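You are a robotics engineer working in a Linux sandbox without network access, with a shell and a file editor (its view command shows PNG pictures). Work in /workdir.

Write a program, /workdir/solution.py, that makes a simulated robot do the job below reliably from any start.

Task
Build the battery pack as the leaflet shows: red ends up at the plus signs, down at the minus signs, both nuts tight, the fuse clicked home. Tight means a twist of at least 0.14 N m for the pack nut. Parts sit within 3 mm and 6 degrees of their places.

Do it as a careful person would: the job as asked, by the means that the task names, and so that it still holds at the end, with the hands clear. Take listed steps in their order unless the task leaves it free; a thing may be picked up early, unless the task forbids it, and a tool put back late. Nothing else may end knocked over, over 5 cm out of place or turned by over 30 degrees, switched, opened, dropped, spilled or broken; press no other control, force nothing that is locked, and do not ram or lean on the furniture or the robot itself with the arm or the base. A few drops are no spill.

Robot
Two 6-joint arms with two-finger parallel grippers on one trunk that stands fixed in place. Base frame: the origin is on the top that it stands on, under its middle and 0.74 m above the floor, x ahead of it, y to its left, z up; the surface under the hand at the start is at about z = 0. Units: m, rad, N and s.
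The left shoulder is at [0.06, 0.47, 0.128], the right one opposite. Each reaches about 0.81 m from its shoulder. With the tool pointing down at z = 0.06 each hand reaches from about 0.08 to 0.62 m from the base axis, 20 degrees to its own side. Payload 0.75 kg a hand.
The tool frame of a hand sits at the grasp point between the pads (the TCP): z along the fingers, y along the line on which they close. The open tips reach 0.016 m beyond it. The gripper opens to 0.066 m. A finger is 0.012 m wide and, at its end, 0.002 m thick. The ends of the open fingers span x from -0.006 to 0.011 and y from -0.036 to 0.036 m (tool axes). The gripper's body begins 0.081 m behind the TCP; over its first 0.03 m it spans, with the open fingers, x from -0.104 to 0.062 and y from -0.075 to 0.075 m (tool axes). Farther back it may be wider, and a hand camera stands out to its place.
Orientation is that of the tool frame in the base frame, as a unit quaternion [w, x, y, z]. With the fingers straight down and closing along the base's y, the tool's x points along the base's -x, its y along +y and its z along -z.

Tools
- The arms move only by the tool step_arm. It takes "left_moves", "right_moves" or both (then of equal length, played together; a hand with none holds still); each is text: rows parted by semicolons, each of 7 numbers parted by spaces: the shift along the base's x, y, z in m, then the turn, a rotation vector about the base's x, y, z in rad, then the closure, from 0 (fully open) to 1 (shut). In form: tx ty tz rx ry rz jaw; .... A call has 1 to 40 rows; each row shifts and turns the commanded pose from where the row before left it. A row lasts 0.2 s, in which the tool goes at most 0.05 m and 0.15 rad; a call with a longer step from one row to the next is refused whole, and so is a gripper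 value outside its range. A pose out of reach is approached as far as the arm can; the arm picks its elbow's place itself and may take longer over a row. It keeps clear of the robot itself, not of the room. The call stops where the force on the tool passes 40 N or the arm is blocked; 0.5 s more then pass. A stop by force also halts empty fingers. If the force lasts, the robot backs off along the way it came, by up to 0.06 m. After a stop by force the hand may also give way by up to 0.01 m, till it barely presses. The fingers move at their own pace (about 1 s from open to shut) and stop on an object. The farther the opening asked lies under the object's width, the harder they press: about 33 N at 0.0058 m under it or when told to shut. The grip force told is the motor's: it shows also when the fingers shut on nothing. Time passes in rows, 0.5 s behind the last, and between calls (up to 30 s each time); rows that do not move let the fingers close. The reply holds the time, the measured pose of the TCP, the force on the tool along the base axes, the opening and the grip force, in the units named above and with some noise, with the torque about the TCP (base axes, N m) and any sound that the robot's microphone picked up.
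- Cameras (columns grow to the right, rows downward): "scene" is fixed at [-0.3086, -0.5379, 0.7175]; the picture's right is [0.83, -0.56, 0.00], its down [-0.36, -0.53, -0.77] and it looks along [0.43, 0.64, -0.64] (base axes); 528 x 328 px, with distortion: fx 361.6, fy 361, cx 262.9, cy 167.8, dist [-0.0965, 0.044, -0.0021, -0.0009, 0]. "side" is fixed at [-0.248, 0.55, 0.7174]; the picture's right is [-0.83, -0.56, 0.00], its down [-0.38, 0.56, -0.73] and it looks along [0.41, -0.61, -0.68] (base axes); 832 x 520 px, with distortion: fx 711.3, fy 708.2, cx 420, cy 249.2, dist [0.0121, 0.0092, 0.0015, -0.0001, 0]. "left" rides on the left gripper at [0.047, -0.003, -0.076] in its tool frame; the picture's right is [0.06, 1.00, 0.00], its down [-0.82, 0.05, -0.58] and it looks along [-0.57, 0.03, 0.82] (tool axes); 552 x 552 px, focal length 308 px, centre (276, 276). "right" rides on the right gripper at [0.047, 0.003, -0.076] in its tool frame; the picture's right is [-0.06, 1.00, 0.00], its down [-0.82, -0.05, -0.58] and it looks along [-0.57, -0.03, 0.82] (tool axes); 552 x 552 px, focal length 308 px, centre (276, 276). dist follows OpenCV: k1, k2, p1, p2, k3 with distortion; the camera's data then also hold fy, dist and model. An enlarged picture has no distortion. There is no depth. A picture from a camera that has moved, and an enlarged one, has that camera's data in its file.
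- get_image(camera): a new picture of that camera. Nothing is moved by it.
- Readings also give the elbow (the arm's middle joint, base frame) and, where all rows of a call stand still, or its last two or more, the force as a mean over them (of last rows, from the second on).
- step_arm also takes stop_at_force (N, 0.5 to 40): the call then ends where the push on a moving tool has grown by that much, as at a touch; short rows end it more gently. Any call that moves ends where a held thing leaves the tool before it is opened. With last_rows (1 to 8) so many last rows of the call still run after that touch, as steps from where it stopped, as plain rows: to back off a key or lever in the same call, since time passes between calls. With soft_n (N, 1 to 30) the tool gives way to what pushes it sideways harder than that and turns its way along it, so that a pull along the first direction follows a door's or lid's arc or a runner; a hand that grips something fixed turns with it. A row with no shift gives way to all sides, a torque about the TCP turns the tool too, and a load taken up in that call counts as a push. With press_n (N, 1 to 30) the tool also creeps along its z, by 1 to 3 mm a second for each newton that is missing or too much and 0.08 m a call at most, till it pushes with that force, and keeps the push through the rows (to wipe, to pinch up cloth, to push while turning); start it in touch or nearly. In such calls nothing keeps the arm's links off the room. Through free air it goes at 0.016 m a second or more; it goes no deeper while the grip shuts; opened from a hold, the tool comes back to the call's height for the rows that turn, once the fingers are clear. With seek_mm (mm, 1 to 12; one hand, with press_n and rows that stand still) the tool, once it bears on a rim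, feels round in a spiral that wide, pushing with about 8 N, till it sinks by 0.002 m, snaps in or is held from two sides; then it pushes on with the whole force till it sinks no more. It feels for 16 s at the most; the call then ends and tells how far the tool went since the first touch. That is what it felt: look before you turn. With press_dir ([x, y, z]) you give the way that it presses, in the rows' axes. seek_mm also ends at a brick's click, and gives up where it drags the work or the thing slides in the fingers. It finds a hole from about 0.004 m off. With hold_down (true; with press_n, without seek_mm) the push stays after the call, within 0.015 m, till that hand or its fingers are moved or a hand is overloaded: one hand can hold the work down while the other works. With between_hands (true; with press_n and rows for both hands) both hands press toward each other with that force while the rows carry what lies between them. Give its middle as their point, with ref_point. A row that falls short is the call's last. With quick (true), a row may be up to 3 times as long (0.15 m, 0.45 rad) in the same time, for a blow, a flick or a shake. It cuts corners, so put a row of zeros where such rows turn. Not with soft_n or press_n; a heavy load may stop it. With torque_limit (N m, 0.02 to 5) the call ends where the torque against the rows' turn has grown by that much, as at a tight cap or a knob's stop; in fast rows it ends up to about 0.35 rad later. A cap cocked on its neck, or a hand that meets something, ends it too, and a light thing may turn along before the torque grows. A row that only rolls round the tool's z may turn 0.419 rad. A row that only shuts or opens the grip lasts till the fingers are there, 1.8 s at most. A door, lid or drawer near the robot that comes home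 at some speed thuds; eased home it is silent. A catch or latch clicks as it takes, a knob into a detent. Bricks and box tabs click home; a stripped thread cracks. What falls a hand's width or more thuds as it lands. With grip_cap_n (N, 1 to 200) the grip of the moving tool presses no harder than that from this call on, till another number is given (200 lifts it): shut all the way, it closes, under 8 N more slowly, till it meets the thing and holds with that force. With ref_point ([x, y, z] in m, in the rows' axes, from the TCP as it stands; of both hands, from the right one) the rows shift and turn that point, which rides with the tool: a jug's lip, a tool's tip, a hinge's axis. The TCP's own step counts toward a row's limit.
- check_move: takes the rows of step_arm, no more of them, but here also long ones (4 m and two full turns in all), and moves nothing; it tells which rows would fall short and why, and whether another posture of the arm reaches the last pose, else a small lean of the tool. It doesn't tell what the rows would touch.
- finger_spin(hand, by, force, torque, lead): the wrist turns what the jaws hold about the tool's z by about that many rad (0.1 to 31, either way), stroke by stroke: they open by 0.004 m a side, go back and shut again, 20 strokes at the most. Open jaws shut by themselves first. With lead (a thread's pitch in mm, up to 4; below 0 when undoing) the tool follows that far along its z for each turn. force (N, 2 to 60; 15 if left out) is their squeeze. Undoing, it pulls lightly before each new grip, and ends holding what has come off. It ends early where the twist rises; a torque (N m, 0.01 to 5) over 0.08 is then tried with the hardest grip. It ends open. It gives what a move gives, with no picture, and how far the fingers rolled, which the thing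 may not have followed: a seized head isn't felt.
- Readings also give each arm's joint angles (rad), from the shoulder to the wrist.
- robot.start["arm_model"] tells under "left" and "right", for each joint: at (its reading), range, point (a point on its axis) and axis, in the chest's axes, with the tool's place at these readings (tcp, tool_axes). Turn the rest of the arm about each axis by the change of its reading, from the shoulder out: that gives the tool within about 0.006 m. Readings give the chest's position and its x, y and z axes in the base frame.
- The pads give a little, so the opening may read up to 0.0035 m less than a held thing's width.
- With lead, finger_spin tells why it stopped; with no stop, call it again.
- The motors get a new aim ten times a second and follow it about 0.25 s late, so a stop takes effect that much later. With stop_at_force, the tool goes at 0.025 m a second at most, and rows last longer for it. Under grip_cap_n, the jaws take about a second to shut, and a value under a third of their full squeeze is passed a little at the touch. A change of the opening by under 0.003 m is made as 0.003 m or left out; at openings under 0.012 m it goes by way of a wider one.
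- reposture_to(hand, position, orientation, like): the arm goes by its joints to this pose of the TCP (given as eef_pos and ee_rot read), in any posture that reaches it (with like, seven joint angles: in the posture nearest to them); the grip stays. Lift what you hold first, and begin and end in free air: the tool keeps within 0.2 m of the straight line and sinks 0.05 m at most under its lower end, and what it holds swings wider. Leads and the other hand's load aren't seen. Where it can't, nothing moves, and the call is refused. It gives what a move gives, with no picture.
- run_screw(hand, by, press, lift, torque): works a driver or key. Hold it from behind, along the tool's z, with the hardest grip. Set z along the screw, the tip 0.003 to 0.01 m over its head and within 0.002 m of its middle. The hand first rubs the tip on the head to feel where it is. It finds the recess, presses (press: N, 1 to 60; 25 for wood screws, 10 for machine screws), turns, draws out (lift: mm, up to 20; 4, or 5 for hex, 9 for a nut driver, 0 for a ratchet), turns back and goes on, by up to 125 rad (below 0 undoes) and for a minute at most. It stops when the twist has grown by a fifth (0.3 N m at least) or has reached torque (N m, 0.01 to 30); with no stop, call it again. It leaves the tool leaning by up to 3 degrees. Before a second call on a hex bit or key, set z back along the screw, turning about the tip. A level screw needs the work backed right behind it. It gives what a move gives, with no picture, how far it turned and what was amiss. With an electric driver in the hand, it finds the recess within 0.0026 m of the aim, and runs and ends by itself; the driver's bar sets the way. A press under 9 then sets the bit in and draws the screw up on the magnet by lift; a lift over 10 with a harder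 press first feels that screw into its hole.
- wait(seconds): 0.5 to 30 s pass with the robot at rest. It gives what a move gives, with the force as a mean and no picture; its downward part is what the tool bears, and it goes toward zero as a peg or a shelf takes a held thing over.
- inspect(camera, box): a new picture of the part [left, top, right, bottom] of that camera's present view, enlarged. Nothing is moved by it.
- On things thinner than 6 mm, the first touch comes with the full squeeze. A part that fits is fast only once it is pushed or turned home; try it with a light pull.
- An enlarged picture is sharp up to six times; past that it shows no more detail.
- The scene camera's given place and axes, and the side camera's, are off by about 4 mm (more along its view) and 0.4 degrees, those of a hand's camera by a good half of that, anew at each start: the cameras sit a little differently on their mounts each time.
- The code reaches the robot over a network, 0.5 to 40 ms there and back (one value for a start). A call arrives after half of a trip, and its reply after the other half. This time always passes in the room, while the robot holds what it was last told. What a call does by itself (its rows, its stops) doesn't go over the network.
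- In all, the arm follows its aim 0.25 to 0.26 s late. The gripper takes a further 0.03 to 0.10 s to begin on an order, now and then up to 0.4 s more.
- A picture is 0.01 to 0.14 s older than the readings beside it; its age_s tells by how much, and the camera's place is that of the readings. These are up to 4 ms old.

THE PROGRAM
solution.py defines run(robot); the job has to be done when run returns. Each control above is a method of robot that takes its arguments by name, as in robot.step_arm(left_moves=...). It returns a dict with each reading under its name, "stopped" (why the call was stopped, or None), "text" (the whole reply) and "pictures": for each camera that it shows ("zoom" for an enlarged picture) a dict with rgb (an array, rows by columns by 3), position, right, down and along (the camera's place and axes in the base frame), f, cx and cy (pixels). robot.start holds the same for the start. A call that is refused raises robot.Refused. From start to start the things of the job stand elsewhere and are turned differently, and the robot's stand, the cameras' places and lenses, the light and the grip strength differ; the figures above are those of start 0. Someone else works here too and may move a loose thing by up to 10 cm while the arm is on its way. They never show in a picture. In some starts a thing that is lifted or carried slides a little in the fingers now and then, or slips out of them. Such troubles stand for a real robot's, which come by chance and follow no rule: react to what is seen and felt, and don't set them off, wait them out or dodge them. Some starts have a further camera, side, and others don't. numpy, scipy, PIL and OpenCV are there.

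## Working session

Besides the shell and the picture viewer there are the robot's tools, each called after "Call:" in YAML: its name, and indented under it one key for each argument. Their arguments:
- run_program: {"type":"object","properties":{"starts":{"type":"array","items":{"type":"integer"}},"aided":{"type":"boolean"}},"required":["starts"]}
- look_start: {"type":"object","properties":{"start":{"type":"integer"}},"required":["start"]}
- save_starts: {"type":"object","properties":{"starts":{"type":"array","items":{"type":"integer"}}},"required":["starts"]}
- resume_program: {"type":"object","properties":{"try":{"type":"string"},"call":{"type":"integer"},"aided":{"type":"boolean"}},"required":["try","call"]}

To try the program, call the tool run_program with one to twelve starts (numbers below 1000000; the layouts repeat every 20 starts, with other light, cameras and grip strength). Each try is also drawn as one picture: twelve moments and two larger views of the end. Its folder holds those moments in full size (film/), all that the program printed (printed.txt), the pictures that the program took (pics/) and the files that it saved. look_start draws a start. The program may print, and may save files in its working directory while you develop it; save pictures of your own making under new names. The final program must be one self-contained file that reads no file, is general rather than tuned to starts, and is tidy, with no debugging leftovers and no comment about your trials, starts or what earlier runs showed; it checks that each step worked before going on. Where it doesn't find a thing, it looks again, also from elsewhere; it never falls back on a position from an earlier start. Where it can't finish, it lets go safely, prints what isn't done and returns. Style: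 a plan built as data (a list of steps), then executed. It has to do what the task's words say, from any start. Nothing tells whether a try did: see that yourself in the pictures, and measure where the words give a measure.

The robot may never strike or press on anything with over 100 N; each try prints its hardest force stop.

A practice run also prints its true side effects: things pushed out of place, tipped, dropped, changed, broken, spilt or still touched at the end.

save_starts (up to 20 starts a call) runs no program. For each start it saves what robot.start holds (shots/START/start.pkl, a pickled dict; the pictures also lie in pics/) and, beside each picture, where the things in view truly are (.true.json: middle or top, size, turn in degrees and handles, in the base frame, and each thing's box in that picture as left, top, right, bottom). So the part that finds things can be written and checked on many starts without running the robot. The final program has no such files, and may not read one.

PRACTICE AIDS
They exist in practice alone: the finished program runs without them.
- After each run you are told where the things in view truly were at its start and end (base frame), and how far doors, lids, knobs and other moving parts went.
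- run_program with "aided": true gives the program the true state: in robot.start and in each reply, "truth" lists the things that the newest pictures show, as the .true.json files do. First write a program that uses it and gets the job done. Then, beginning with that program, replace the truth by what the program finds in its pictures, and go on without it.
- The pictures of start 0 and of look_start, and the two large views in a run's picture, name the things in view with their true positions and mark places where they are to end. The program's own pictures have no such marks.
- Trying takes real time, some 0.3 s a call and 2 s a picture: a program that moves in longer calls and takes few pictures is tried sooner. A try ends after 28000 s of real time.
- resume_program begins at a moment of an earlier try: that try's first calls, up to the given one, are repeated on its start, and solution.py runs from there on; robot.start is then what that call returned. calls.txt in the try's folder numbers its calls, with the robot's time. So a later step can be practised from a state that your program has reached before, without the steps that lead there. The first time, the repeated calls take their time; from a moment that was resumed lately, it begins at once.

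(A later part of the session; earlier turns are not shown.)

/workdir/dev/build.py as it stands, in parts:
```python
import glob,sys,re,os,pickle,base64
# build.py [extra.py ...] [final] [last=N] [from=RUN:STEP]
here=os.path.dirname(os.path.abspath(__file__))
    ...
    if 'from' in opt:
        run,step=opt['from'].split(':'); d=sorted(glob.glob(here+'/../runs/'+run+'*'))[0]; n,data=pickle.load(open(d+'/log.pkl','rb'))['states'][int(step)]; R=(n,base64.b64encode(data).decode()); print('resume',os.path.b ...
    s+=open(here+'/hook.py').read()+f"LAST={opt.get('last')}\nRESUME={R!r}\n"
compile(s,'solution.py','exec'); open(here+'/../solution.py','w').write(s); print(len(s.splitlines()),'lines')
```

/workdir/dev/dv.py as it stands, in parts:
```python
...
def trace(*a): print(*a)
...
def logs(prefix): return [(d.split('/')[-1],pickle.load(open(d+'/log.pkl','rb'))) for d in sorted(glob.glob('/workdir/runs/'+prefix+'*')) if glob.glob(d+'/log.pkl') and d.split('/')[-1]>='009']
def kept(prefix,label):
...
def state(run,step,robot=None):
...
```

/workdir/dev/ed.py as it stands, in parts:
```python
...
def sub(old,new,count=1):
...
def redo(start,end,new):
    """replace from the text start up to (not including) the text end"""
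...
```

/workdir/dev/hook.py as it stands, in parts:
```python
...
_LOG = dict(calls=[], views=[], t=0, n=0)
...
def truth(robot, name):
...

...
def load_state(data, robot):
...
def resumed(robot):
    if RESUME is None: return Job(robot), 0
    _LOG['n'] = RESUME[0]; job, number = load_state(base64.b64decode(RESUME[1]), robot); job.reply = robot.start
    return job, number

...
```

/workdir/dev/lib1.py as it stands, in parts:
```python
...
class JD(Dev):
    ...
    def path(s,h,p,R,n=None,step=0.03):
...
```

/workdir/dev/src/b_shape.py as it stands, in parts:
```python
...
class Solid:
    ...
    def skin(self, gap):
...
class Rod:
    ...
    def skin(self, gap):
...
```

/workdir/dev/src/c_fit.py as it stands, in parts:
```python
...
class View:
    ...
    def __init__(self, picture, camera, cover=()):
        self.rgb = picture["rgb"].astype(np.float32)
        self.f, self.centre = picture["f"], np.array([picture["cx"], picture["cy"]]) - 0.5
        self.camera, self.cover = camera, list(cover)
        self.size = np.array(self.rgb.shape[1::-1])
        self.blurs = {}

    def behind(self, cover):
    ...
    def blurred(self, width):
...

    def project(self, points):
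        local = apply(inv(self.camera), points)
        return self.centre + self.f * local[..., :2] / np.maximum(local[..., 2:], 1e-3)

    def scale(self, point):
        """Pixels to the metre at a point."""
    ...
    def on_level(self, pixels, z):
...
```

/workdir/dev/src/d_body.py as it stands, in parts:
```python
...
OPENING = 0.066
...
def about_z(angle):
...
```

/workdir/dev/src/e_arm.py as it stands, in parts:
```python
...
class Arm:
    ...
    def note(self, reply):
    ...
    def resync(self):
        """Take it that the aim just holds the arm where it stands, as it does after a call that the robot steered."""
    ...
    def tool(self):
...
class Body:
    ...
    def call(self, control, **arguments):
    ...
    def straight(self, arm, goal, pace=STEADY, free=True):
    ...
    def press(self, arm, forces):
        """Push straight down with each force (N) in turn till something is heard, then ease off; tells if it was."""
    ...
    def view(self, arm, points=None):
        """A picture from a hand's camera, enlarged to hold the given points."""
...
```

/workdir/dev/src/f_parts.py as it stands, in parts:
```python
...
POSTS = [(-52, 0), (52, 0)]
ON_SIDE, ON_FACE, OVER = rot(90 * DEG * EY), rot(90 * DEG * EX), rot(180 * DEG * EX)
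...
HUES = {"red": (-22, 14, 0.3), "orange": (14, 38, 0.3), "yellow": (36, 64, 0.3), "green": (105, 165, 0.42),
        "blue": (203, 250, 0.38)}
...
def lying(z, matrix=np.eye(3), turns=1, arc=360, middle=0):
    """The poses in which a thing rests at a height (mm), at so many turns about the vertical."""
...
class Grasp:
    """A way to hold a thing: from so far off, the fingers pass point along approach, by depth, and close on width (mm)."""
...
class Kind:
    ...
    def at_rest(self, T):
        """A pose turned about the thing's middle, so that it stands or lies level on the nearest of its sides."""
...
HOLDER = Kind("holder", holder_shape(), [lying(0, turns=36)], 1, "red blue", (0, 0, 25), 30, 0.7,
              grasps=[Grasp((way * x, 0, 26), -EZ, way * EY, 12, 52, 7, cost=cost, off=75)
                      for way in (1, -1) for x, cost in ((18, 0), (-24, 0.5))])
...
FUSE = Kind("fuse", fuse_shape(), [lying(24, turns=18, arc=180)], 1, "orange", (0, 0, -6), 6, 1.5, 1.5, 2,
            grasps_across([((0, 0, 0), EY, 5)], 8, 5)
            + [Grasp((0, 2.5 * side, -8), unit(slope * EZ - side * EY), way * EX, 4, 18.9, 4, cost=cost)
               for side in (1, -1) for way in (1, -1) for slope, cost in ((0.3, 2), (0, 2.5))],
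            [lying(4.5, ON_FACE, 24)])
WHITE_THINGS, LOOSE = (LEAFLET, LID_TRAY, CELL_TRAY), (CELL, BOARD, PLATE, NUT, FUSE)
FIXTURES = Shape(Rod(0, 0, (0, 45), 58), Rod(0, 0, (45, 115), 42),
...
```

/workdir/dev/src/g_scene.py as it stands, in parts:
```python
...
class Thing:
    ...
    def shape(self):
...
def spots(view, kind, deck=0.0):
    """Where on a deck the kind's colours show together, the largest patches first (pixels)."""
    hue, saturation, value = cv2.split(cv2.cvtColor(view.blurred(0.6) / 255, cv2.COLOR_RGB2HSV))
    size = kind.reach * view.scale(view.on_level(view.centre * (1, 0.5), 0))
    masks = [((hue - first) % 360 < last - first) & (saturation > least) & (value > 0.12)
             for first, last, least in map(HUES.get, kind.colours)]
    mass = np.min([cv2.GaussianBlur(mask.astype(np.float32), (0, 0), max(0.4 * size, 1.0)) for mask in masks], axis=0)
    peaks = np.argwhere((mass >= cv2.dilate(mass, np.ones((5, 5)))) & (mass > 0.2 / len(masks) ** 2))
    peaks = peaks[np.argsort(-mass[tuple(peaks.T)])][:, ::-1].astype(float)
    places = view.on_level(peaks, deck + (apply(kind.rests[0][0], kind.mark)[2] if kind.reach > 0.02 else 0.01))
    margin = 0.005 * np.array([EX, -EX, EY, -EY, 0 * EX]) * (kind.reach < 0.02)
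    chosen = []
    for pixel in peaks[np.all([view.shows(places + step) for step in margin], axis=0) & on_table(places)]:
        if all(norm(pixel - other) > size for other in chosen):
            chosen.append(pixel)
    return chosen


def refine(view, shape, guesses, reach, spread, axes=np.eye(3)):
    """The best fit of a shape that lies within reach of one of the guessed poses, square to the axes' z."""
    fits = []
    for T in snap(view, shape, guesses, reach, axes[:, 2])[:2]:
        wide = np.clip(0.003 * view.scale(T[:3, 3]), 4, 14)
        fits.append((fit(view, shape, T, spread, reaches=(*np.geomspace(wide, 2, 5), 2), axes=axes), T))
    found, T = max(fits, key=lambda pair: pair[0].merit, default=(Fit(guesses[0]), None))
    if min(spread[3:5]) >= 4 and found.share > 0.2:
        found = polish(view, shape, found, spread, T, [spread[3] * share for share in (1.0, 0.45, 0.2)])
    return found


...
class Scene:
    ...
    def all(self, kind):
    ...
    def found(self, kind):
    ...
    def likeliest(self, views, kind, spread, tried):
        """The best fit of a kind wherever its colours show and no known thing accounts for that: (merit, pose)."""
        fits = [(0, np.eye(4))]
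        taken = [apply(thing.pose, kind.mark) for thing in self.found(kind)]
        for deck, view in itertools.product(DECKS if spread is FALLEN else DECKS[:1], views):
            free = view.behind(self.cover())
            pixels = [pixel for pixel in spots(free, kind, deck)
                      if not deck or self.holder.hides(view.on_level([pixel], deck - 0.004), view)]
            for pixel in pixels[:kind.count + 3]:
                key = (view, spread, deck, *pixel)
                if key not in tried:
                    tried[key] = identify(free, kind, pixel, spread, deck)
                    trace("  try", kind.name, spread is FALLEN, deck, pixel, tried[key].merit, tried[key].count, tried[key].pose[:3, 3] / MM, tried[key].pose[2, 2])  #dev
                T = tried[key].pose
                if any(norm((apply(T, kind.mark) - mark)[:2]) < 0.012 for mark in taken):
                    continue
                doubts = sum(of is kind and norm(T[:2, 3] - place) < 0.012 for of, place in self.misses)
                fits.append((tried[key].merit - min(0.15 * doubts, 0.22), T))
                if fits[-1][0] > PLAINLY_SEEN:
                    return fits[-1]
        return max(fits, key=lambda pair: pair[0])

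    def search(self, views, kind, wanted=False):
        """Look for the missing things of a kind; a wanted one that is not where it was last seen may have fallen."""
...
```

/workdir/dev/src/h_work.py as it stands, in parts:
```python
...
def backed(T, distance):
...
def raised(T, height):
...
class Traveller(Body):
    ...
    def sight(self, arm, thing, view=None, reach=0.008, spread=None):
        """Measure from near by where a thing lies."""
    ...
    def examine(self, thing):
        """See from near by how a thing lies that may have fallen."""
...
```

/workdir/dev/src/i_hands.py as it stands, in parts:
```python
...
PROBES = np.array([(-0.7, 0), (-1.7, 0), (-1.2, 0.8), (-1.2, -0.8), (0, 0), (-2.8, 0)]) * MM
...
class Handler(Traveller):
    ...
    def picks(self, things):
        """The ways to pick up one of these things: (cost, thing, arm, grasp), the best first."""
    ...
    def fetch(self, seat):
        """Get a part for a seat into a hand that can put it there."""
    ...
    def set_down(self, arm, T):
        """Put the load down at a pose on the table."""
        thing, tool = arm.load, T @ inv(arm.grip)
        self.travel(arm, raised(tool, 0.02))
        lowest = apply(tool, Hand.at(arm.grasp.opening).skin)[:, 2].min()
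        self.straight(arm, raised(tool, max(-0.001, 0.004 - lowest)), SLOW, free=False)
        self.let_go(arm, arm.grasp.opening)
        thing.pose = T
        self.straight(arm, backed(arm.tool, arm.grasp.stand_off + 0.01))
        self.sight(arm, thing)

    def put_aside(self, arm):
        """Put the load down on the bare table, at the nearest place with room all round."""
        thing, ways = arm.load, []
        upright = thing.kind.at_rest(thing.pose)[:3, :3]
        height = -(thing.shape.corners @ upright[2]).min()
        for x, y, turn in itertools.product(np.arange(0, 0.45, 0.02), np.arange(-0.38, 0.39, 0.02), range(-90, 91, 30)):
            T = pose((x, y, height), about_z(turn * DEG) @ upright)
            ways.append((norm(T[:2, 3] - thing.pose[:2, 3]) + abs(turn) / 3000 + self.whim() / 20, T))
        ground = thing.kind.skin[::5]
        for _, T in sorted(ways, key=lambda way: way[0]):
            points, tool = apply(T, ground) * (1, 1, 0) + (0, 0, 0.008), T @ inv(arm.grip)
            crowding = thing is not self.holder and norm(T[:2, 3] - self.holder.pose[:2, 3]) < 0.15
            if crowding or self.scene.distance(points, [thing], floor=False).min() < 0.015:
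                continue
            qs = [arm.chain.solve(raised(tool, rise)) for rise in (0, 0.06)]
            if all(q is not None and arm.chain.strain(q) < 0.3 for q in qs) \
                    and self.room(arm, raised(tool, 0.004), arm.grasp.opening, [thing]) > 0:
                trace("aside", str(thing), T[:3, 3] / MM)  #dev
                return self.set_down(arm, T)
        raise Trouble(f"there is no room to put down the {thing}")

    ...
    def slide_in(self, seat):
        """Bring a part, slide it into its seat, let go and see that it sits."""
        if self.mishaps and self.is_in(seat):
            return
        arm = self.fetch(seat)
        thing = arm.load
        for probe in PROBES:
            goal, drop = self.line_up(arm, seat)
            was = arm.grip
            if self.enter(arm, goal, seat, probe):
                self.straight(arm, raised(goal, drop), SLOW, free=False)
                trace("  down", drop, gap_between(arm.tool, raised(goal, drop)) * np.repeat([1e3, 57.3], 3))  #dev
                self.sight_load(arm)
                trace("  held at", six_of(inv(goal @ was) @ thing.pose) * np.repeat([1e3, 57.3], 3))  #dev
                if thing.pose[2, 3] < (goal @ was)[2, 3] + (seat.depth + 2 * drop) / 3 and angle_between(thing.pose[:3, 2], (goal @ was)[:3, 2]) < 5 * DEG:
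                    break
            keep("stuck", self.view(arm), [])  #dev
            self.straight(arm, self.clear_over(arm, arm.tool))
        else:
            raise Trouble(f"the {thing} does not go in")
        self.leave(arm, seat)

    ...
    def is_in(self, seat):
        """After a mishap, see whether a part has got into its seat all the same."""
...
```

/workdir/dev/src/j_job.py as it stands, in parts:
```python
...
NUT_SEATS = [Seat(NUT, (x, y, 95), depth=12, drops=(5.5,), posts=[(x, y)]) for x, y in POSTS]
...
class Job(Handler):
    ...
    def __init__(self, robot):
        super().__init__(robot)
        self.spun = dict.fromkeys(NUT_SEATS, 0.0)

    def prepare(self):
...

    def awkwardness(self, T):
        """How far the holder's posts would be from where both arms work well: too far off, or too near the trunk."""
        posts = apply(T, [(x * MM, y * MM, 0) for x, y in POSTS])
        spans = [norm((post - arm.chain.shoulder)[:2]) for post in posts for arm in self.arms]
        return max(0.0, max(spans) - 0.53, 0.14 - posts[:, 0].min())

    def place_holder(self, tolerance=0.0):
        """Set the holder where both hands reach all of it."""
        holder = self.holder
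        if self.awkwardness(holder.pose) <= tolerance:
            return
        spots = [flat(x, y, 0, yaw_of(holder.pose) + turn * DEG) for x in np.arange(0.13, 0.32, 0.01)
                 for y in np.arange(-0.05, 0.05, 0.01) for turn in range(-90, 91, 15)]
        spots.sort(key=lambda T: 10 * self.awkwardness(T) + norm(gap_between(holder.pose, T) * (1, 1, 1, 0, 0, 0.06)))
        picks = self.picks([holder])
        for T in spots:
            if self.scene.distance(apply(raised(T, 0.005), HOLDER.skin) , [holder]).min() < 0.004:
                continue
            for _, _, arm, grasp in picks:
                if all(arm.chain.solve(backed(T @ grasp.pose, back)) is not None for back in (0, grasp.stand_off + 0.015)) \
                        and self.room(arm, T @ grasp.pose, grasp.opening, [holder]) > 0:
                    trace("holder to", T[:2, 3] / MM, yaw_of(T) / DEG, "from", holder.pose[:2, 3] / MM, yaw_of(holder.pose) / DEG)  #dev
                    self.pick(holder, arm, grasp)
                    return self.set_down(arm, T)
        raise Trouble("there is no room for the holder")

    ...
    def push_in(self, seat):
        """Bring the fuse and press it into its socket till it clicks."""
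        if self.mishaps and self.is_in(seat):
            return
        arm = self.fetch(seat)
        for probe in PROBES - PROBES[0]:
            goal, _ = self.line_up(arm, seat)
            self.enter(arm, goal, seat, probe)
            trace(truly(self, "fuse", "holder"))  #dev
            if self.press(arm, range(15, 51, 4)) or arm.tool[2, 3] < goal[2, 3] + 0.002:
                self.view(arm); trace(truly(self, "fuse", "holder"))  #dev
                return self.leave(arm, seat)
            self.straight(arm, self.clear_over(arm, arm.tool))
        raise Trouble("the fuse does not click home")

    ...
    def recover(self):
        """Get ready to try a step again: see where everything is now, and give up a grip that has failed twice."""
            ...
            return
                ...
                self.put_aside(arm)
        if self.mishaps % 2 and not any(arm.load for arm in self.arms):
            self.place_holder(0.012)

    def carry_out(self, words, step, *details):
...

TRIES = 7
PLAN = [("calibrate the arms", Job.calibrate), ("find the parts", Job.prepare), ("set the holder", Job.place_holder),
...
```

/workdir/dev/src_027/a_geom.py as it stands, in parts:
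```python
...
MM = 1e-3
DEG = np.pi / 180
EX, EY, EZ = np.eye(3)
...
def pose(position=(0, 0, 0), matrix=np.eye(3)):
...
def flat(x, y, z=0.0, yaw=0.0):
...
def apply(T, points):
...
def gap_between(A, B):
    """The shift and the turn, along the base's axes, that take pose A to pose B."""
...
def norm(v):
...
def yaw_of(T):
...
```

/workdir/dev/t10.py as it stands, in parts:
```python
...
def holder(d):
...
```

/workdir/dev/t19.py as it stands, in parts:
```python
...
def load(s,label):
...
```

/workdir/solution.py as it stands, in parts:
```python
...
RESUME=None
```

View /workdir/dev/t.png

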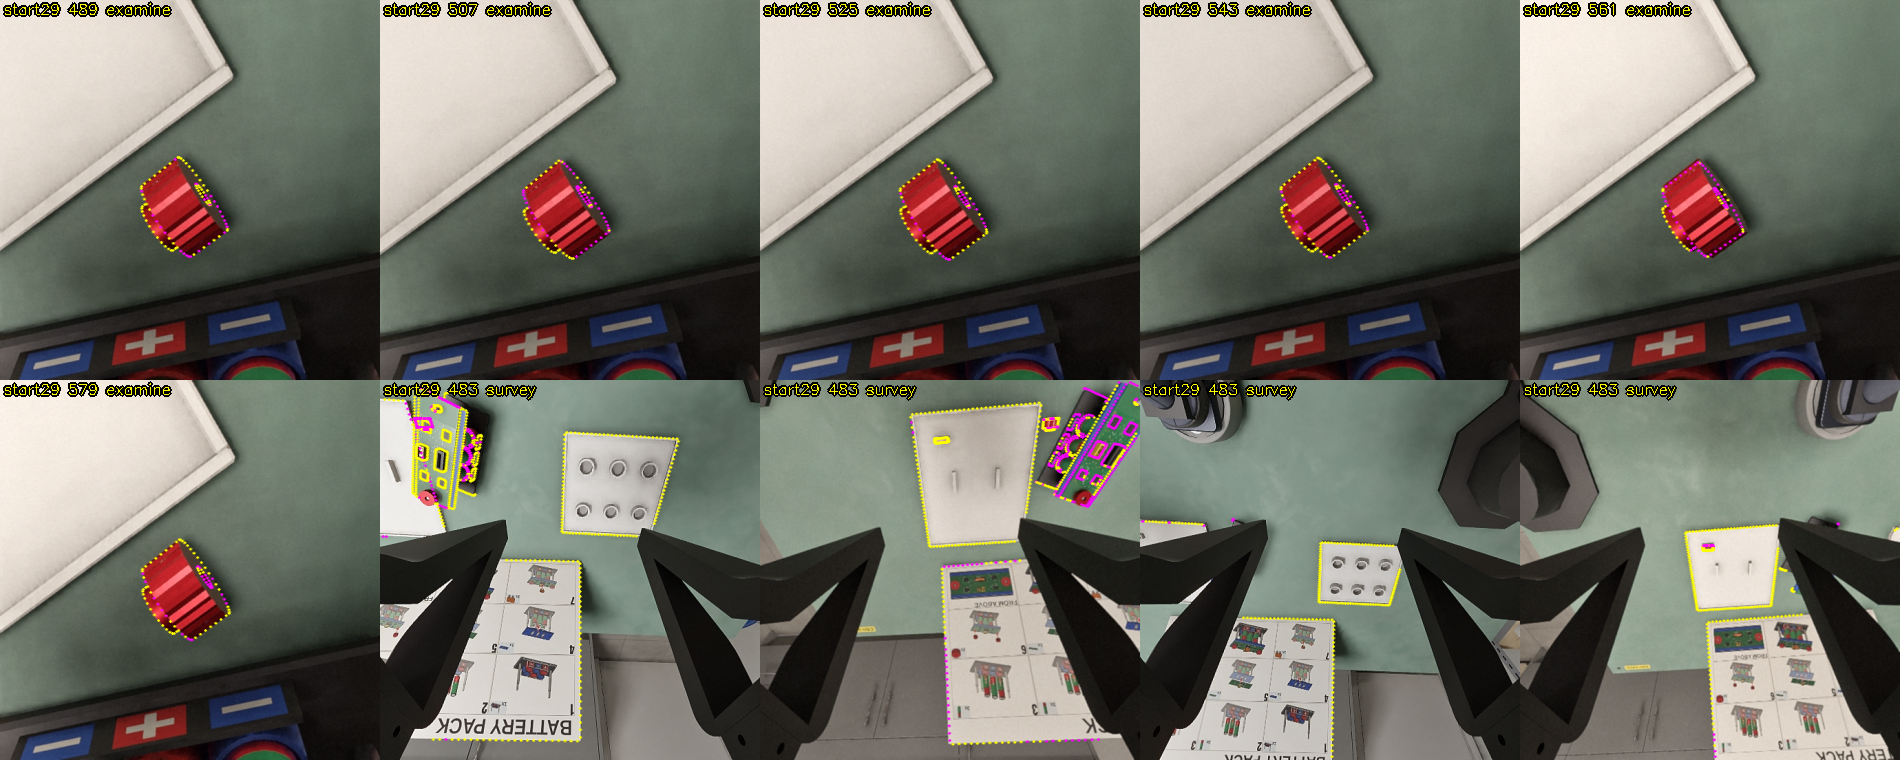

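```bash
cd /workdir/dev; cat > t72.py <<'E'
from dv import *
# orange spots in survey views: mass, hue, distance to the true fuse
rows=[]
for run in ('029','030'):
  for v in kept(run,'survey'):
    if not v.truth: continue
    tr=[t for t in v.truth if 'fuse' in t['name']]
    if not tr: continue
    c=np.array(tr[0]['centre'])
    hue,sat,val=cv2.split(cv2.cvtColor(v.blurred(0.6)/255,cv2.COLOR_RGB2HSV))
    size=FUSE.reach*v.scale(v.on_level(v.centre*(1,0.5),0))
    mask=((hue-14)%360<24)&(sat>0.3)&(val>0.12)
    mass=cv2.GaussianBlur(mask.astype(np.float32),(0,0),max(.4*size,1))
    exp=v.project(c)
    for p in spots(v,FUSE):
        x,y=p.astype(int)
        rows.append((v.name,v.n,norm(p-exp)/v.scale(c)/MM,mass[y,x],hue[y,x],sat[y,x],val[y,x],tr[0]['tilt'],x,y))
import pickle; pickle.dump(rows,open('sp.pkl','wb'))
R=np.array([r[2:] for r in rows]); true=R[:,0]<25
for nm,m in (('true',true),('true fallen',true&(R[:,5]>20)),('false',~true)):
    print(nm,m.sum())
    for k,l in ((1,'mass'),(2,'hue'),(3,'sat'),(4,'val')): print('  ',l,np.percentile(R[m,k],[1,5,25,50,75,95,99]))
E
python t72.py
```

```text
Still running in the background as job /tmp/bash_jobs.1000/5e83c0037aa3 (pid 10088).
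```

```bash
cd /workdir/dev; free -g | head -2; cat > t72.py <<'E'
from dv import *
import os
rows=[]
for run in sorted(os.listdir('../runs')):
  if run[:3] not in ('029','030'): continue
  V=kept(run+'/','survey') if 0 else [v for v in kept(run,'survey') if v.name==run]
  for v in V[::max(1,len(V)//25)]:
    if not v.truth: continue
    tr=[t for t in v.truth if 'fuse' in t['name']]
    if not tr: continue
    c=np.array(tr[0]['centre'])
    hue,sat,val=cv2.split(cv2.cvtColor(v.blurred(0.6)/255,cv2.COLOR_RGB2HSV))
    size=FUSE.reach*v.scale(v.on_level(v.centre*(1,0.5),0))
    mask=((hue-14)%360<24)&(sat>0.3)&(val>0.12)
    mass=cv2.GaussianBlur(mask.astype(np.float32),(0,0),max(.4*size,1))
    exp=v.project(c)
    for p in spots(v,FUSE):
        x,y=p.astype(int)
        rows.append((v.name,v.n,norm(p-exp)/v.scale(c)/MM,mass[y,x],hue[y,x],sat[y,x],val[y,x],tr[0]['tilt'],x,y))
    v.blurs.clear()
  del V
import pickle; pickle.dump(rows,open('sp.pkl','wb'))
R=np.array([r[2:] for r in rows]); true=R[:,0]<25
for nm,m in (('true',true),('true fallen',true&(R[:,5]>20)),('false',~true)):
    print(nm,m.sum())
    for k,l in ((1,'mass'),(2,'hue'),(3,'sat'),(4,'val')): print('  ',l,np.percentile(R[m,k],[1,5,25,50,75,95,99]))
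E
timeout 550 python t72.py
```

```text
               total        used        free      shared  buff/cache   available
Mem:               3           0           3           0           0           3
true 302
   mass [0.28 0.44 0.77 0.85 1.   1.   1.  ]
   hue [19.08 20.46 21.91 23.45 25.73 30.75 32.46]
   sat [0.31 0.34 0.4  0.6  0.72 0.88 0.89]
   val [0.26 0.35 0.42 0.67 0.83 0.95 0.99]
true fallen 125
   mass [0.43 0.85 1.   1.   1.   1.   1.  ]
   hue [19.11 20.05 21.4  22.02 28.24 31.83 32.67]
   sat [0.39 0.41 0.7  0.74 0.87 0.88 0.89]
   val [0.17 0.32 0.37 0.39 0.83 0.97 1.  ]
false 2400
   mass [0.2  0.2  0.23 0.31 0.64 0.91 1.  ]
   hue [ 8.86 13.63 17.46 21.28 24.51 35.03 38.3 ]
   sat [0.26 0.32 0.42 0.53 0.61 0.74 0.88]
   val [0.13 0.18 0.33 0.48 0.6  0.71 0.8 ]
```

```bash
cd /workdir/runs; for d in 0[12]*_start* 030*; do [ -f $d/trace.txt ] && grep -v "steer\| try\|>>" $d/trace.txt | grep -B1 "slipped" | grep -v "^--" | paste - - 2>/dev/null | grep -v FORCED | cut -c1-170 | sed "s/^/$d /"; done 2>/dev/null | grep -v "^029" | head -40; ls | cut -c1-3 | uniq -c | tail -22 | tr '\n' ' '
```

```text
027_start19 [ 32    98]   closed on holder right 0.052 [ 0.13 -0.02 -0.05 -0.01  0.08 -0.18]	[ 34   103] TROUBLE the holder slipped out of the fingers
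027_start3 [102   261]   closed on cell left 0.017 [ 0.35 -0.11 -0.45 -0.06 -0.12 -0.09]	[103   263] TROUBLE the cell slipped out of the fingers
028_start13 [193   378]   closed on cell left 0.017 [-0.56  0.08  0.27 -0.02  0.25  0.05]	[194   380] TROUBLE the cell slipped out of the fingers
030_start27 [177   402] hand over [ 98.15  43.16 170.03] [ 0.42 -0.91 -0.  ] [ 100.56    5.06  141.78 -139.6    63.42    9.29] [ 60.15  13.08 129.02 119.06  69.29 -12.53]	[179   412]
030_start27 [204   492]   closed on cell left 0.017 [ 0.23 -0.81  0.58 -0.02  0.12 -0.13]	[205   494] TROUBLE the cell slipped out of the fingers
030_start31 [140   325]   closed on cell left 0.017 [ 0.56 -0.23 -0.44 -0.04 -0.06 -0.02]	[141   327] TROUBLE the cell slipped out of the fingers
030_start35 [113   254] hand over [ 97.92  43.82 169.17] [ 0.43 -0.91  0.  ] [ 100.84    5.43  141.83 -139.23   64.2    -5.51] [ 60.15  13.08 129.02 119.06  69.29 -12.53]	[114   260]
      1 009       8 010       4 011       6 012       2 013       6 014       4 015       1 016       1 017       1 018       1 019       1 020       1 021       1 022       1 023       1 024       1 025      10 026      12 027       3 028      12 029      12 030 
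```

```bash
cd /workdir/dev; cp -r src src_030; cat > e15.py <<'E'
from ed import *
# colour masks and tint
sub('''        self.blurs = {}
''','''        self.blurs, self.masks = {}, {}
''')
sub('''    def project(self, points):
''','''    def mask(self, first, last, least):
        """One where the hue is between first and last, with the least saturation, and zero elsewhere."""
        if (first, last) not in self.masks:
            hue, saturation, value = cv2.split(cv2.cvtColor(self.blurred(0.6) / 255, cv2.COLOR_RGB2HSV))
            self.masks[first, last] = np.float32(((hue - first) % 360 < last - first) & (saturation > least) & (value > 0.12))
        return self.masks[first, last]

    def project(self, points):
''')
redo('''    hue, saturation, value = cv2.split(cv2.cvtColor(view.blurred(0.6) / 255, cv2.COLOR_RGB2HSV))
    size''','''    peaks = np.argwhere''','''    size = kind.reach * view.scale(view.on_level(view.centre * (1, 0.5), 0))
    masks = [view.mask(*HUES[colour]) for colour in kind.colours]
    mass = np.min([cv2.GaussianBlur(mask, (0, 0), max(0.4 * size, 1.0)) for mask in masks], axis=0)
''')
sub('''def refine(view, shape, guesses''','''def tint(view, kind, T):
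    """The share of a small part's body, round its mark, that shows the kind's colour."""
    core = kind.skin[np.linalg.norm(kind.skin - kind.mark, axis=1) < 1.6 * kind.reach]
    columns, rows = np.clip(view.project(apply(T, 0.4 * kind.mark + 0.6 * core)).round(), 0, view.size - 1).astype(int).T
    return float(view.mask(*HUES[kind.colours[0]])[rows, columns].mean())


def refine(view, shape, guesses''')
E
python e15.py; cat t43.py; cat t66.py
```

```text
from dv import *
import dv,time,multiprocessing as mp
from t42 import NAMES,truths
def one(name):
    L=dict(logs(name))[name]; V=[v for v in kept(name,'survey') if v.name==name][:4]; T=truths(L,30); log=[]
    dv.trace=lambda *a: log.append(a); t0=time.process_time()
    S=Scene(); S.find_white_things(V)
    for k in (HOLDER,*LOOSE): S.search(V,k)
    out=[]
    for k in (HOLDER,*LOOSE):
        ts=[t for t in T if t['name']==NAMES[k.name]]; s=k.name+':'
        for th in S.all(k):
            if not th.sure: s+=' MISS'; continue
            d=min([norm(apply(th.pose,th.shape.middle)[:2]-t['centre'][:2]) for t in ts] or [9]); 
            if k is not CELL or d>0.01 or th.merit<0.7: s+=f' {th.merit:.2f}'+(f'(OFF {d*1e3:.0f})' if d>0.01 else '')
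        false=[a[5] for a in log if a[0]=='  try' and a[1]==k.name and min([norm(a[7][:2]*MM-t['centre'][:2]) for t in ts] or [9])>0.012]
        if false and max(false)>0.4: s+=f' [false {max(false):.2f}]'
        out.append(s)
    return f"{name} {time.process_time()-t0:.0f}s "+' '.join(out)+' white '+''.join('y' if S.found(k) else 'N' for k in WHITE_THINGS)
if __name__=='__main__':
    names=[d.split('/')[-1] for p in sys.argv[1:] for d in sorted(glob.glob('/workdir/runs/'+p+'*'))]
    for r in mp.Pool(2).imap(one,names): print(r)
from dv import *
import dv,time,multiprocessing as mp
from t42 import NAMES
dv.trace=lambda *a: None
def one(v):
    t=v.rec['thing']; k=[k for k in LOOSE if NAMES[k.name]==t['name']][0]; S=Scene(); th=S.all(k)[0]; t0=time.process_time()
    th.pose=pose(np.array(t['centre'])-k.mark*(k is not CELL)-(0,0,.02*(k is CELL))); 
    if k is CELL: th.pose=pose(t['centre'],ON_SIDE); 
    F=S.look_again(v,th); v.blurs={}
    if F is None: return f"{v.name} {v.n} {th} MISS",(v,[])
    m=apply(F.pose,k.shape.middle); tilt=np.arccos(np.clip(F.pose[2,2],-1,1))/DEG
    bad=norm((m-t['centre'])[:2])>0.012 or abs(tilt-t['tilt'])>12 or abs(m[2]-t['centre'][2])>.005
    return f"{'!!' if bad else ''}{v.name[4:]} {th}:{F.merit:.2f} d{norm((m-t['centre'])[:2])*1e3:.0f},{(m-t['centre'])[2]*1e3:.0f} {tilt:.0f}/{t['tilt']:.0f} {time.process_time()-t0:.0f}s",(v,[(k.shape,F.pose)])
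if __name__=='__main__':
    V=[v for v in kept('029','near') if v.rec['thing']['tilt']>5]; A=[]
    V.sort(key=lambda v:v.rec['thing']['name'])
    for r,item in mp.Pool(2).imap(one,V): print(r,end=' | ',flush=True); A.append(item)
    pickle.dump(A,open('/tmp/near.pkl','wb'))
```

```bash
cd /workdir/dev; cat > e16.py <<'E'
from ed import *
sub('''                fits.append((tried[key].merit - min(0.15 * doubts, 0.22), T))
''','''                colour = 0.4 * (tint(view, kind, T) - 0.65) if kind is FUSE else 0.0
                trace("  try tint", colour / 0.4 + 0.65)  #dev
                fits.append((tried[key].merit + colour - min(0.15 * doubts, 0.22), T))
''')
sub('''               for side in (1, -1) for way in (1, -1) for slope, cost in ((0.3, 2), (0, 2.5))],
            [lying(4.5, ON_FACE, 24)])''','''               for side in (1, -1) for way in (1, -1) for slope, cost in ((0.3, 2), (0, 2.5))]
            + [Grasp((9.45 * side, 0, -6), -side * EX, way * EY, 7, 5, 5, cost=3) for side in (1, -1) for way in (1, -1)],
            [lying(4.5, ON_FACE, 24), lying(11.5, ON_SIDE, 24)])''')
E
python e16.py; cat > t73.py <<'E'
from dv import *
import dv,time,os,multiprocessing as mp
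def one(run):
    tr=open(f'../runs/{run}/trace.txt').read(); m=re.search(r'\[ *(\d+) +\d+\] FORCED SLIP fuse',tr)
    if not m: return ''
    n0=int(m.group(1)); V=[v for v in kept(run,'survey') if v.name==run and v.n>n0][:4]
    J=state(run,17); S=J.scene; log=[]; dv.trace=lambda *a: log.append(a); t0=time.process_time()
    L=dict(logs(run))[run]; truth=[t for c in L['calls'][V[0].n-12:V[0].n+25] for t in c['reply'].get('truth') or () if 'fuse' in t['name']][0]
    th=S.all(FUSE)[0]; th.sure=False; th.fallen=True; S.holder.sure=False
    S.search(V,S.holder.kind); S.search(V,FUSE,True)
    out=f"{run} true {np.array(truth['centre'])/MM} tilt {truth['tilt']} -> "+(f"{th.merit:.2f} d {norm((apply(th.pose,FUSE.shape.middle)-truth['centre'])[:2])/MM:.0f} up {th.pose[2,:3]}" if th.sure else 'MISS')+f" {time.process_time()-t0:.0f}s\n   "
    for a,b in zip(log,log[1:]):
        if a[0]=='  try' and a[1]=='fuse' and b[0]=='  try tint' and a[5]>0.3: out+=f"{'F' if a[2] else 's'}{'T' if norm(a[7][:2]*MM-truth['centre'][:2])<.025 else 'x'} {a[5]:.2f}/{b[1]:.2f} | "
    return out
if __name__=='__main__':
    for r in mp.Pool(2).imap(one,[d for d in sorted(os.listdir('../runs')) if d[:3]=='030']): print(r,flush=True)
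E
timeout 560 python t73.py
```

```text
030_start20 true [  65. -279.   17.] tilt 120 -> 0.98 d 3 up [-1. -0. -0.] 3s
   sT 0.42/0.86 | FT 0.88/0.98 | 
030_start21 true [ 168. -190.   14.] tilt 0 -> 0.93 d 6 up [0. 0. 1.] 3s
   sT 0.82/0.79 | FT 0.89/0.81 | 
030_start23 true [  38. -177.    2.] tilt 90 -> 1.05 d 4 up [ 0.  1. -0.] 4s
   sx 0.85/0.12 | sT 0.64/1.00 | Fx 0.89/0.21 | FT 0.94/1.00 | 
030_start25 true [239. -82.   6.] tilt 90 -> 0.97 d 10 up [ 0.  1. -0.] 6s
   sT 0.39/1.00 | sT 0.48/1.00 | sT 0.76/1.00 | FT 0.86/1.00 | 
030_start26 true [ 182. -154.    6.] tilt 90 -> 0.97 d 5 up [-0.1   0.95  0.3 ] 3s
   sT 0.55/1.00 | sT 0.59/1.00 | FT 0.86/1.00 | 
030_start27 true [247. -98.   6.] tilt 90 -> 0.95 d 5 up [-0.68 -0.72  0.15] 3s
   sT 0.46/1.00 | sT 0.71/1.00 | FT 0.84/1.00 | 
030_start28 true [ 139. -254.   11.] tilt 90 -> 0.85 d 4 up [-0.54  0.84 -0.05] 9s
   sT 0.43/1.00 | FT 0.74/1.00 | 

030_start30 true [ 295. -224.    6.] tilt 90 -> 1.00 d 5 up [0. 1. 0.] 12s
   sT 0.43/1.00 | sT 0.55/0.91 | Fx 0.36/0.14 | FT 0.91/0.93 | 
030_start31 true [ 224. -276.   14.] tilt 90 -> 0.97 d 13 up [-1. -0. -0.] 6s
   sT 0.51/0.67 | FT 0.86/1.00 | 

030_start38 true [177. -22.   2.] tilt 90 -> 0.87 d 9 up [-0.  0. -1.] 4s
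   sT 0.81/0.65 | FT 0.86/0.77 | 
```

```bash
cd /workdir/dev; cat > e17.py <<'E'
from ed import *
sub('''        """Put the load down on the bare table, at the nearest place with room all round."""
        thing, ways = arm.load, []
        upright = thing.kind.at_rest(thing.pose)[:3, :3]
''','''        """Put the load down on the bare table, at the nearest place with room; a fuse on edge is tipped to fall flat."""
        thing, ways = arm.load, []
        upright = thing.kind.at_rest(thing.pose)[:3, :3]
        if thing.kind is FUSE and abs(upright[2, 0]) > 0.9:
            upright = upright @ about_z(35 * DEG)
''')
sub('''        self.straight(arm, backed(arm.tool, arm.grasp.stand_off + 0.01))
        self.sight(arm, thing)
''','''        self.straight(arm, backed(arm.tool, arm.grasp.stand_off + 0.01))
        if thing.fallen or thing.kind is FUSE:
            self.examine(thing)
        else:
            self.sight(arm, thing)
''')
redo('''    def awkwardness(self, T):''','''        picks = self.picks([holder])''','''    def awkwardness(self, T, hemmed=()):
        """How far the holder would be from where both arms work well, and from leaving room round hemmed things."""
        posts = apply(T, [(x * MM, y * MM, 0) for x, y in POSTS])
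        spans = [norm((post - arm.chain.shoulder)[:2]) for post in posts for arm in self.arms]
        gaps = [np.linalg.norm(apply(T, HOLDER.shape.corners)[:, :2] - thing.pose[:2, 3], axis=1).min() for thing in hemmed]
        return max(0.0, max(spans) - 0.53, 0.14 - posts[:, 0].min()) + 2 * max(0.0, 0.08 - min(gaps, default=1))

    def place_holder(self, tolerance=0.0, hemmed=()):
        """Set the holder where both hands reach all of it."""
        holder = self.holder
        if self.awkwardness(holder.pose, hemmed) <= tolerance:
            return
        spots = [flat(x, y, 0, yaw_of(holder.pose) + turn * DEG) for x in np.arange(0.13, 0.32, 0.01)
                 for y in np.arange(-0.1, 0.1, 0.01) for turn in range(-90, 91, 15)]
        spots.sort(key=lambda T: 10 * self.awkwardness(T, hemmed) + norm(gap_between(holder.pose, T) * (1, 1, 1, 0, 0, 0.06)))
''')
sub('''apply(raised(T, 0.005), HOLDER.skin) , [holder])''','''apply(raised(T, 0.005), HOLDER.skin), [holder])''')
sub('''        if self.mishaps % 2 and not any(arm.load for arm in self.arms):
            self.place_holder(0.012)
''','''        wanted = self.scene.found(self.wanted)
        hemmed = wanted if self.mishaps > 1 and not self.picks(wanted) else ()
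        if (hemmed or self.mishaps % 2) and not any(arm.load for arm in self.arms):
            self.place_holder(0.012, hemmed)
''')
sub('''        self.spun = dict.fromkeys(NUT_SEATS, 0.0)
''','''        self.spun, self.clicked = dict.fromkeys(NUT_SEATS, 0.0), False
''')
sub('''        if self.mishaps and self.is_in(seat):
            return
        arm = self.fetch(seat)
        for probe in PROBES - PROBES[0]:''','''        if self.clicked and self.is_in(seat):
            return
        arm = self.fetch(seat)
        for probe in PROBES - PROBES[0]:''')
sub('''            if self.press(arm, range(15, 51, 4)) or arm.tool[2, 3] < goal[2, 3] + 0.002:
''','''            self.clicked = self.press(arm, range(15, 51, 4)) or arm.tool[2, 3] < goal[2, 3] + 0.002
            if self.clicked:
''')
sub('TRIES = 7','TRIES = 10')
E
python e17.py; grep -h "press\|eased" ../runs/030_start2[1356]/trace.txt ../runs/027_start*/trace.txt | cut -c1-150 | head -30; grep -h ">> step_arm" ../runs/030_start21/trace.txt | grep -i "snap\|click" | cut -c1-250
```

```text
[802  1436]    press 15 None F [5.0, 9.7, 11.9] w 0.004 tip [ -3.23  -9.59 100.25] lean [ 4.18 -1.29] lag [ 0.29 -0.04  0.45  0.75  0.44  0.09]
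[803  1438]    press 19 None F [5.2, 11.9, 15.6] w 0.004 tip [-3.46 -9.4  99.76] lean [ 3.69 -1.19] lag [0.52 0.44 0.63 0.68 0.51 0.1 ]
[804  1439]    press 23 None F [6.1, 7.7, 17.0] w 0.004 tip [-3.3  -9.27 99.63] lean [ 3.39 -1.14] lag [0.62 0.89 0.92 0.8  0.5  0.11]
[805  1441]    press 27 None F [7.5, 10.7, 19.5] w 0.004 tip [-2.92 -8.79 98.96] lean [ 3.25 -1.18] lag [0.62 1.36 1.07 1.11 0.55 0.07]
[806  1442]    press 31 None F [6.8, 9.6, 23.6] w 0.004 tip [-2.97 -8.62 98.17] lean [ 3.18 -1.17] lag [0.65 1.83 1.19 1.47 0.7  0.08]
[807  1444]    press 35 None F [8.0, 10.1, 26.5] w 0.004 tip [-2.92 -8.26 97.8 ] lean [ 2.6  -1.09] lag [0.88 2.3  1.4  1.31 0.71 0.09]
[808  1445]    press 39 None F [9.8, 12.0, 28.1] w 0.004 tip [-2.59 -7.24 94.98] lean [ 2.14 -1.32] lag [ 0.98  2.61  1.42  1.35  0.8  -0.14]
[809  1447]    eased F [2.2, 1.4, 1.6] w 0.004 tip [-3.17 -7.5  94.62] lean [ 1.72 -1.09] lag [ 0.27 -0.97 -0.03  0.16  0.26  0.09]
[1020  2063]    press 15 None F [3.7, -9.2, 11.5] w 0.004 tip [ 4.22 -9.38 99.53] lean [-0.19  1.39] lag [-0.02 -0.04  0.56  0.15  0.12  0.02]
[1021  2064]    press 19 None F [5.2, -10.8, 18.0] w 0.004 tip [ 4.25 -9.47 98.32] lean [-0.07  1.17] lag [-0.03  0.53  0.36  0.21  0.66  0.03]
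[1022  2066]    press 23 None F [1.7, -3.5, 16.0] w 0.004 tip [ 4.44 -9.61 98.2 ] lean [-0.13  1.2 ] lag [-0.01  0.94  0.63  0.19  0.61  0.08]
[1023  2068]    press 27 None F [1.9, -5.3, 18.6] w 0.004 tip [ 4.58 -9.81 97.91] lean [-0.23  1.27] lag [0.03 1.31 0.92 0.16 0.51 0.1 ]
[1024  2069]    press 31 None F [1.4, -5.1, 20.2] w 0.004 tip [ 4.72 -9.78 97.2 ] lean [-0.26  1.27] lag [0.03 1.7  1.11 0.16 0.6  0.1 ]
[1025  2071]    press 35 None F [3.5, -7.1, 24.4] w 0.004 tip [ 4.89 -9.87 96.72] lean [-0.26  1.32] lag [0.02 2.1  1.34 0.2  0.6  0.1 ]
[1026  2072]    press 39 None F [3.7, -8.8, 26.9] w 0.004 tip [  5.35 -10.28  93.44] lean [-0.36  1.54] lag [0.02 2.31 1.32 0.21 0.84 0.12]
[1027  2074]    eased F [-0.2, -2.5, 3.4] w 0.004 tip [  5.52 -10.42  93.93] lean [-0.38  1.57] lag [-0.01 -0.87  0.15  0.08 -0.14 -0.1 ]
[847  1611]    press 15 None F [3.8, -7.7, 13.0] w 0.004 tip [-4.68 -9.08 98.48] lean [ 1.72 -1.2 ] lag [ 0.05  0.1   0.63  0.32  0.31 -0.01]
[848  1613]    press 19 None F [2.2, -4.0, 14.4] w 0.004 tip [-4.5  -9.18 97.38] lean [ 1.7  -1.25] lag [ 0.07  0.57  0.66  0.36  0.62 -0.01]
[849  1614]    press 23 None F [4.5, -6.8, 19.2] w 0.004 tip [-4.4  -9.35 97.27] lean [ 1.63 -1.23] lag [ 0.1   0.99  0.95  0.39  0.64 -0.04]
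[850  1616]    press 27 None F [7.7, -15.0, 22.4] w 0.004 tip [-3.94 -9.73 96.43] lean [ 1.5  -1.44] lag [ 0.19  1.63  0.75  0.28  1.12 -0.01]
[851  1618]    press 31 None F [5.7, -8.3, 25.5] w 0.004 tip [-3.76 -9.86 96.31] lean [ 1.5  -1.39] lag [ 0.18  2.06  1.03  0.38  1.13 -0.12]
[852  1619]    press 35 None F [2.1, -3.3, 23.4] w 0.004 tip [ -3.49 -10.07  96.31] lean [ 1.38 -1.33] lag [ 0.22  2.49  1.35  0.38  1.07 -0.11]
[853  1620]    press 39 None F [7.1, -11.6, 28.1] w 0.004 tip [ -3.04 -10.59  93.27] lean [ 1.12 -1.08] lag [0.29 2.67 1.47 0.33 1.21 0.04]
[854  1622]    eased F [-2.0, 7.3, -0.2] w 0.004 tip [ -2.4  -10.83  93.14] lean [ 0.95 -0.93] lag [ 0.06 -0.94  0.14 -0.02 -0.12  0.  ]
[799  1522]    press 15 None F [3.9, -10.5, 15.2] w 0.003 tip [-4.   -9.27 97.16] lean [-1.06  0.64] lag [-0.01  0.05  0.5  -0.2   0.18 -0.03]
[800  1524]    press 19 None F [2.3, -9.0, 16.4] w 0.003 tip [-4.1  -9.13 96.95] lean [-0.82  0.65] lag [-0.11  0.56  0.62 -0.03  0.33 -0.12]
[801  1526]    press 23 None F [1.5, -8.6, 16.4] w 0.003 tip [-4.18 -8.97 96.63] lean [-0.81  0.64] lag [-0.11  1.01  0.8  -0.09  0.4  -0.11]
[802  1527]    press 27 None F [1.0, -6.3, 20.7] w 0.003 tip [-4.42 -8.94 95.92] lean [-0.82  0.64] lag [-0.12  1.45  0.92 -0.17  0.53 -0.12]
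[803  1529]    press 31 None F [0.8, -5.2, 22.5] w 0.003 tip [-4.51 -8.86 95.74] lean [-0.67  0.73] lag [-0.19  1.86  1.2  -0.06  0.5  -0.15]
[804  1530]    press 35 None F [3.3, -11.6, 21.0] w 0.003 tip [-4.66 -8.37 92.36] lean [-0.67  0.81] lag [-0.18  2.17  1.01 -0.1   0.99 -0.14]
[808  1445]    >> step_arm None ['heard: snap']
```

```bash
cd /workdir/runs; python - <<'E'
import glob,re
for d in sorted(glob.glob('02[3-9]*')+glob.glob('030*')):
    try: t=open(d+'/trace.txt').read().split('\n')
    except: continue
    out=[];last=None;snap=False;mx=0
    for l in t:
        m=re.search(r'press (\d+) (\S+).*F \[(.*?)\]',l)
        if m:
            f=[float(x) for x in m.group(3).split(',')]; n=sum(x*x for x in f)**.5; mx=max(mx,n); last=(m.group(1),m.group(2)[:6],round(n,1),f[2])
        if 'heard: snap' in l or 'heard: click' in l: snap=True
        if ' eased ' in l: out.append((last,round(mx,1),snap)); snap=False;mx=0
    if out: print(d,out)
E
```

```text
025_start2 [(('33', 'None', 24.6, 21.8), 26.0, True)]
026_start0 [(('39', 'None', 26.5, 22.8), 29.2, True)]
026_start1 [(('31', 'None', 25.8, 22.3), 25.8, True)]
026_start10 [(('39', 'None', 23.9, 23.8), 24.6, True)]
026_start15 [(('39', 'None', 26.6, 26.2), 31.6, True)]
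026_start5 [(('39', 'None', 28.0, 26.7), 28.0, True)]
026_start6 [(('35', 'None', 27.2, 26.0), 27.2, True)]
026_start7 [(('35', 'None', 21.6, 21.4), 28.1, True)]
026_start9 [(('35', 'None', 33.0, 29.2), 33.0, True)]
027_start16 [(('31', 'None', 25.5, 20.8), 25.5, True)]
027_start19 [(('35', 'None', 28.3, 25.2), 28.3, True)]
027_start2 [(('31', 'None', 21.8, 18.6), 22.4, True)]
027_start8 [(('31', 'None', 19.1, 18.4), 19.1, True)]
028_start13 [(('35', 'None', 25.5, 24.7), 25.5, True)]
028_start17 [(('35', 'None', 27.4, 26.2), 28.2, True)]
028_start4 [(('39', 'None', 39.0, 34.6), 39.0, True)]
030_start21 [(('39', 'None', 32.1, 28.1), 32.1, True)]
030_start23 [(('39', 'None', 28.5, 26.9), 28.5, True)]
030_start25 [(('39', 'None', 31.2, 28.1), 31.2, True)]
030_start26 [(('35', 'None', 24.2, 21.0), 24.2, True)]
030_start27 [(('31', 'None', 27.8, 23.8), 27.8, True)]
030_start28 [(('39', 'None', 32.1, 30.1), 32.1, True)]
030_start30 [(('35', 'None', 27.1, 23.7), 27.1, True)]
030_start31 [(('43', 'stoppe', 2.9, 2.0), 31.1, False), (('39', 'stoppe', 4.5, 2.0), 29.0, False)]
030_start38 [(('35', 'None', 21.8, 21.6), 23.3, True)]
```

```bash
cd /workdir/dev; python - <<'E'
from ed import *
sub('> 33:','> 38:')
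sub('''    _LOG['n'] = RESUME[0]; job, number = load_state(base64.b64decode(RESUME[1]), robot); job.reply = robot.start
''','''    n, data, later, _ = min(RESUME, key=lambda r: abs(r[3] - robot.start['time']))
    _LOG['n'] = n; job, number = load_state(base64.b64decode(data), robot); job.reply = robot.start
    job.__dict__.setdefault('clicked', False)
    if later:
        for arm in job.arms: arm.load = None; arm.note(robot.start); arm.resync(); arm.jaw = float(np.clip(1 - arm.width / OPENING, 0, 1))
''')
s=open('build.py').read()
i=s.index("        run,step=opt"); j=s.index("    s+=open(here+'/hook.py')")
s=s[:i]+'''        R=[]
        for one in opt['from'].split(','):
            run,step,*call=one.split(':'); d=sorted(glob.glob(here+'/../runs/'+run+'*'))[0]; L=pickle.load(open(d+'/log.pkl','rb')); n,data=L['states'][int(step)]
            n=int(call[0]) if call else n; k=n-(L['n']-len(L['calls'])); t=[c['reply']['time'] for c in L['calls'][:k] if 'time' in c['reply']][-1]
            R.append((n,base64.b64encode(data).decode(),bool(call),t)); print('resume',os.path.basename(d),'call',n,'time',t)
'''+s[j:]
open('build.py','w').write(s)
E
for s in 20 31; do grep -v "steer\| try\|>>" ../runs/030_start$s/trace.txt | sed -n '/step 17/,$p' | cut -c1-150 | head -8; done; sed -n 471,476p ../runs/030_start29/calls.txt | cut -c1-100; timeout 500 python t43.py 027
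```

```text
[858  1613] ==== step 17 push in the fuse
[858  1613] pick fuse right [  68.46 -246.98   23.85] yaw -90.049
[861  1621]   sight fuse 1.0 66 moved [-0.31  0.51 -1.67 -0.51 -0.65 -1.16] [  68.15 -246.48   22.18]
[866  1627]   closed on fuse right 0.004 [ 0.4   1.23 -0.67  0.3  -0.05 -0.34]
[867  1629] FORCED SLIP fuse [  67.09 -245.31   53.88]
[869  1632] TROUBLE the fuse slipped out of the fingers
[881  1648] holder to [150.   0.] -96.878 from [140.47  18.95] -111.878
[881  1648] pick holder left [140.47  18.95  -0.16] yaw 68.122
[804  1499] ==== step 17 push in the fuse
[804  1499] pick fuse right [ 221.6  -276.8    23.85] yaw -92.26
[806  1503]   sight fuse 0.924 61 moved [-0.44  2.02 -1.62 -0.6  -0.49 -0.55] [ 221.16 -274.78   22.23]
[810  1509]   closed on fuse right 0.004 [ 0.95  0.18  0.91  0.61 -0.11 -0.12]
[812  1513] FORCED SLIP fuse [ 226.43 -180.76  107.09]
[814  1515] TROUBLE the fuse slipped out of the fingers
[829  1548]   sight holder 0.637 246 moved [-0.09  0.96 -0.39 -0.    0.31 -0.03] [247.83   9.25  -0.41]
[830  1548]   sight fuse 0.273 18 moved [-1.48 -3.68 -0.57 -0.    0.04  0.05] [247.11  -2.92 103.05]
471 999.0 s step_arm
472 1000.0 s step_arm
473 1000.9 s step_arm
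474 1002.7 s step_arm
475 1005.8 s step_arm
476 1008.5 s step_arm
027_start11 14s holder: 0.96 cell: 0.70 board: 0.94 plate: 0.95 nut: 0.90 MISS fuse: 1.02 white yyy
027_start12 14s holder: 0.93 cell: 0.70 0.70 board: 0.97 plate: 0.92 nut: 0.90 0.90 fuse: 0.79 white yyy
027_start13 16s holder: 0.83 cell: 0.66 0.62 0.59 board: 0.93 plate: 0.90 nut: 0.90 0.90 fuse: 0.90 white yyy
027_start14 18s holder: 0.87 cell: 0.68 0.64 0.63 0.61 [false 0.48] board: 0.97 plate: 0.97 nut: 0.88 0.85 fuse: 0.95 white yyy
027_start16 14s holder: 0.88 cell: board: 0.88 plate: 0.81 nut: 0.89 0.90 fuse: 0.93 white yyy
027_start17 15s holder: 0.95 cell: 0.70 0.68 [false 0.45] board: 0.92 plate: 0.83 nut: 0.89 0.50 fuse: 0.86 white yyy
027_start18 13s holder: 0.94 cell: board: 0.84 plate: 0.95 nut: 0.82 MISS fuse: 0.93 white yyy
027_start19 16s holder: 0.97 cell: board: 0.80 plate: 0.80 nut: 0.90 0.90 fuse: 0.86 white yyy
027_start2 13s holder: 0.90 cell: 0.67 0.65 0.64 0.64 0.58 board: 0.96 plate: 0.84 nut: 0.84 0.85 fuse: 0.83 white yyy
027_start3 13s holder: 0.93 cell: 0.70 0.69 0.68 0.67 0.62 board: 0.92 plate: 0.85 nut: 0.90 MISS fuse: 0.86 white yyy
027_start4 16s holder: 0.92 cell: 0.69 0.65 board: 0.89 plate: 0.90 nut: 0.84 0.79 fuse: 0.80 white yyy
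027_start8 20s holder: 0.95 cell: 0.70 0.65 board: 0.86 plate: 0.55 nut: 0.81 0.81 fuse: 0.81 white yyy
```

```bash
cd /workdir/dev; sed -n 814,820p ../runs/030_start31/calls.txt | cut -c1-100; python build.py from=030_start29:13:474,030_start31:17:818
```

```text
814 1514.7 s step_arm
815 1516.2 s step_arm
816 1517.2 s step_arm
817 1519.0 s step_arm
818 1521.9 s step_arm
819 1524.6 s step_arm
820 1524.6 s get_image
resume 030_start29 call 474 time 1002.7
resume 030_start31 call 818 time 1521.9
2316 lines
```

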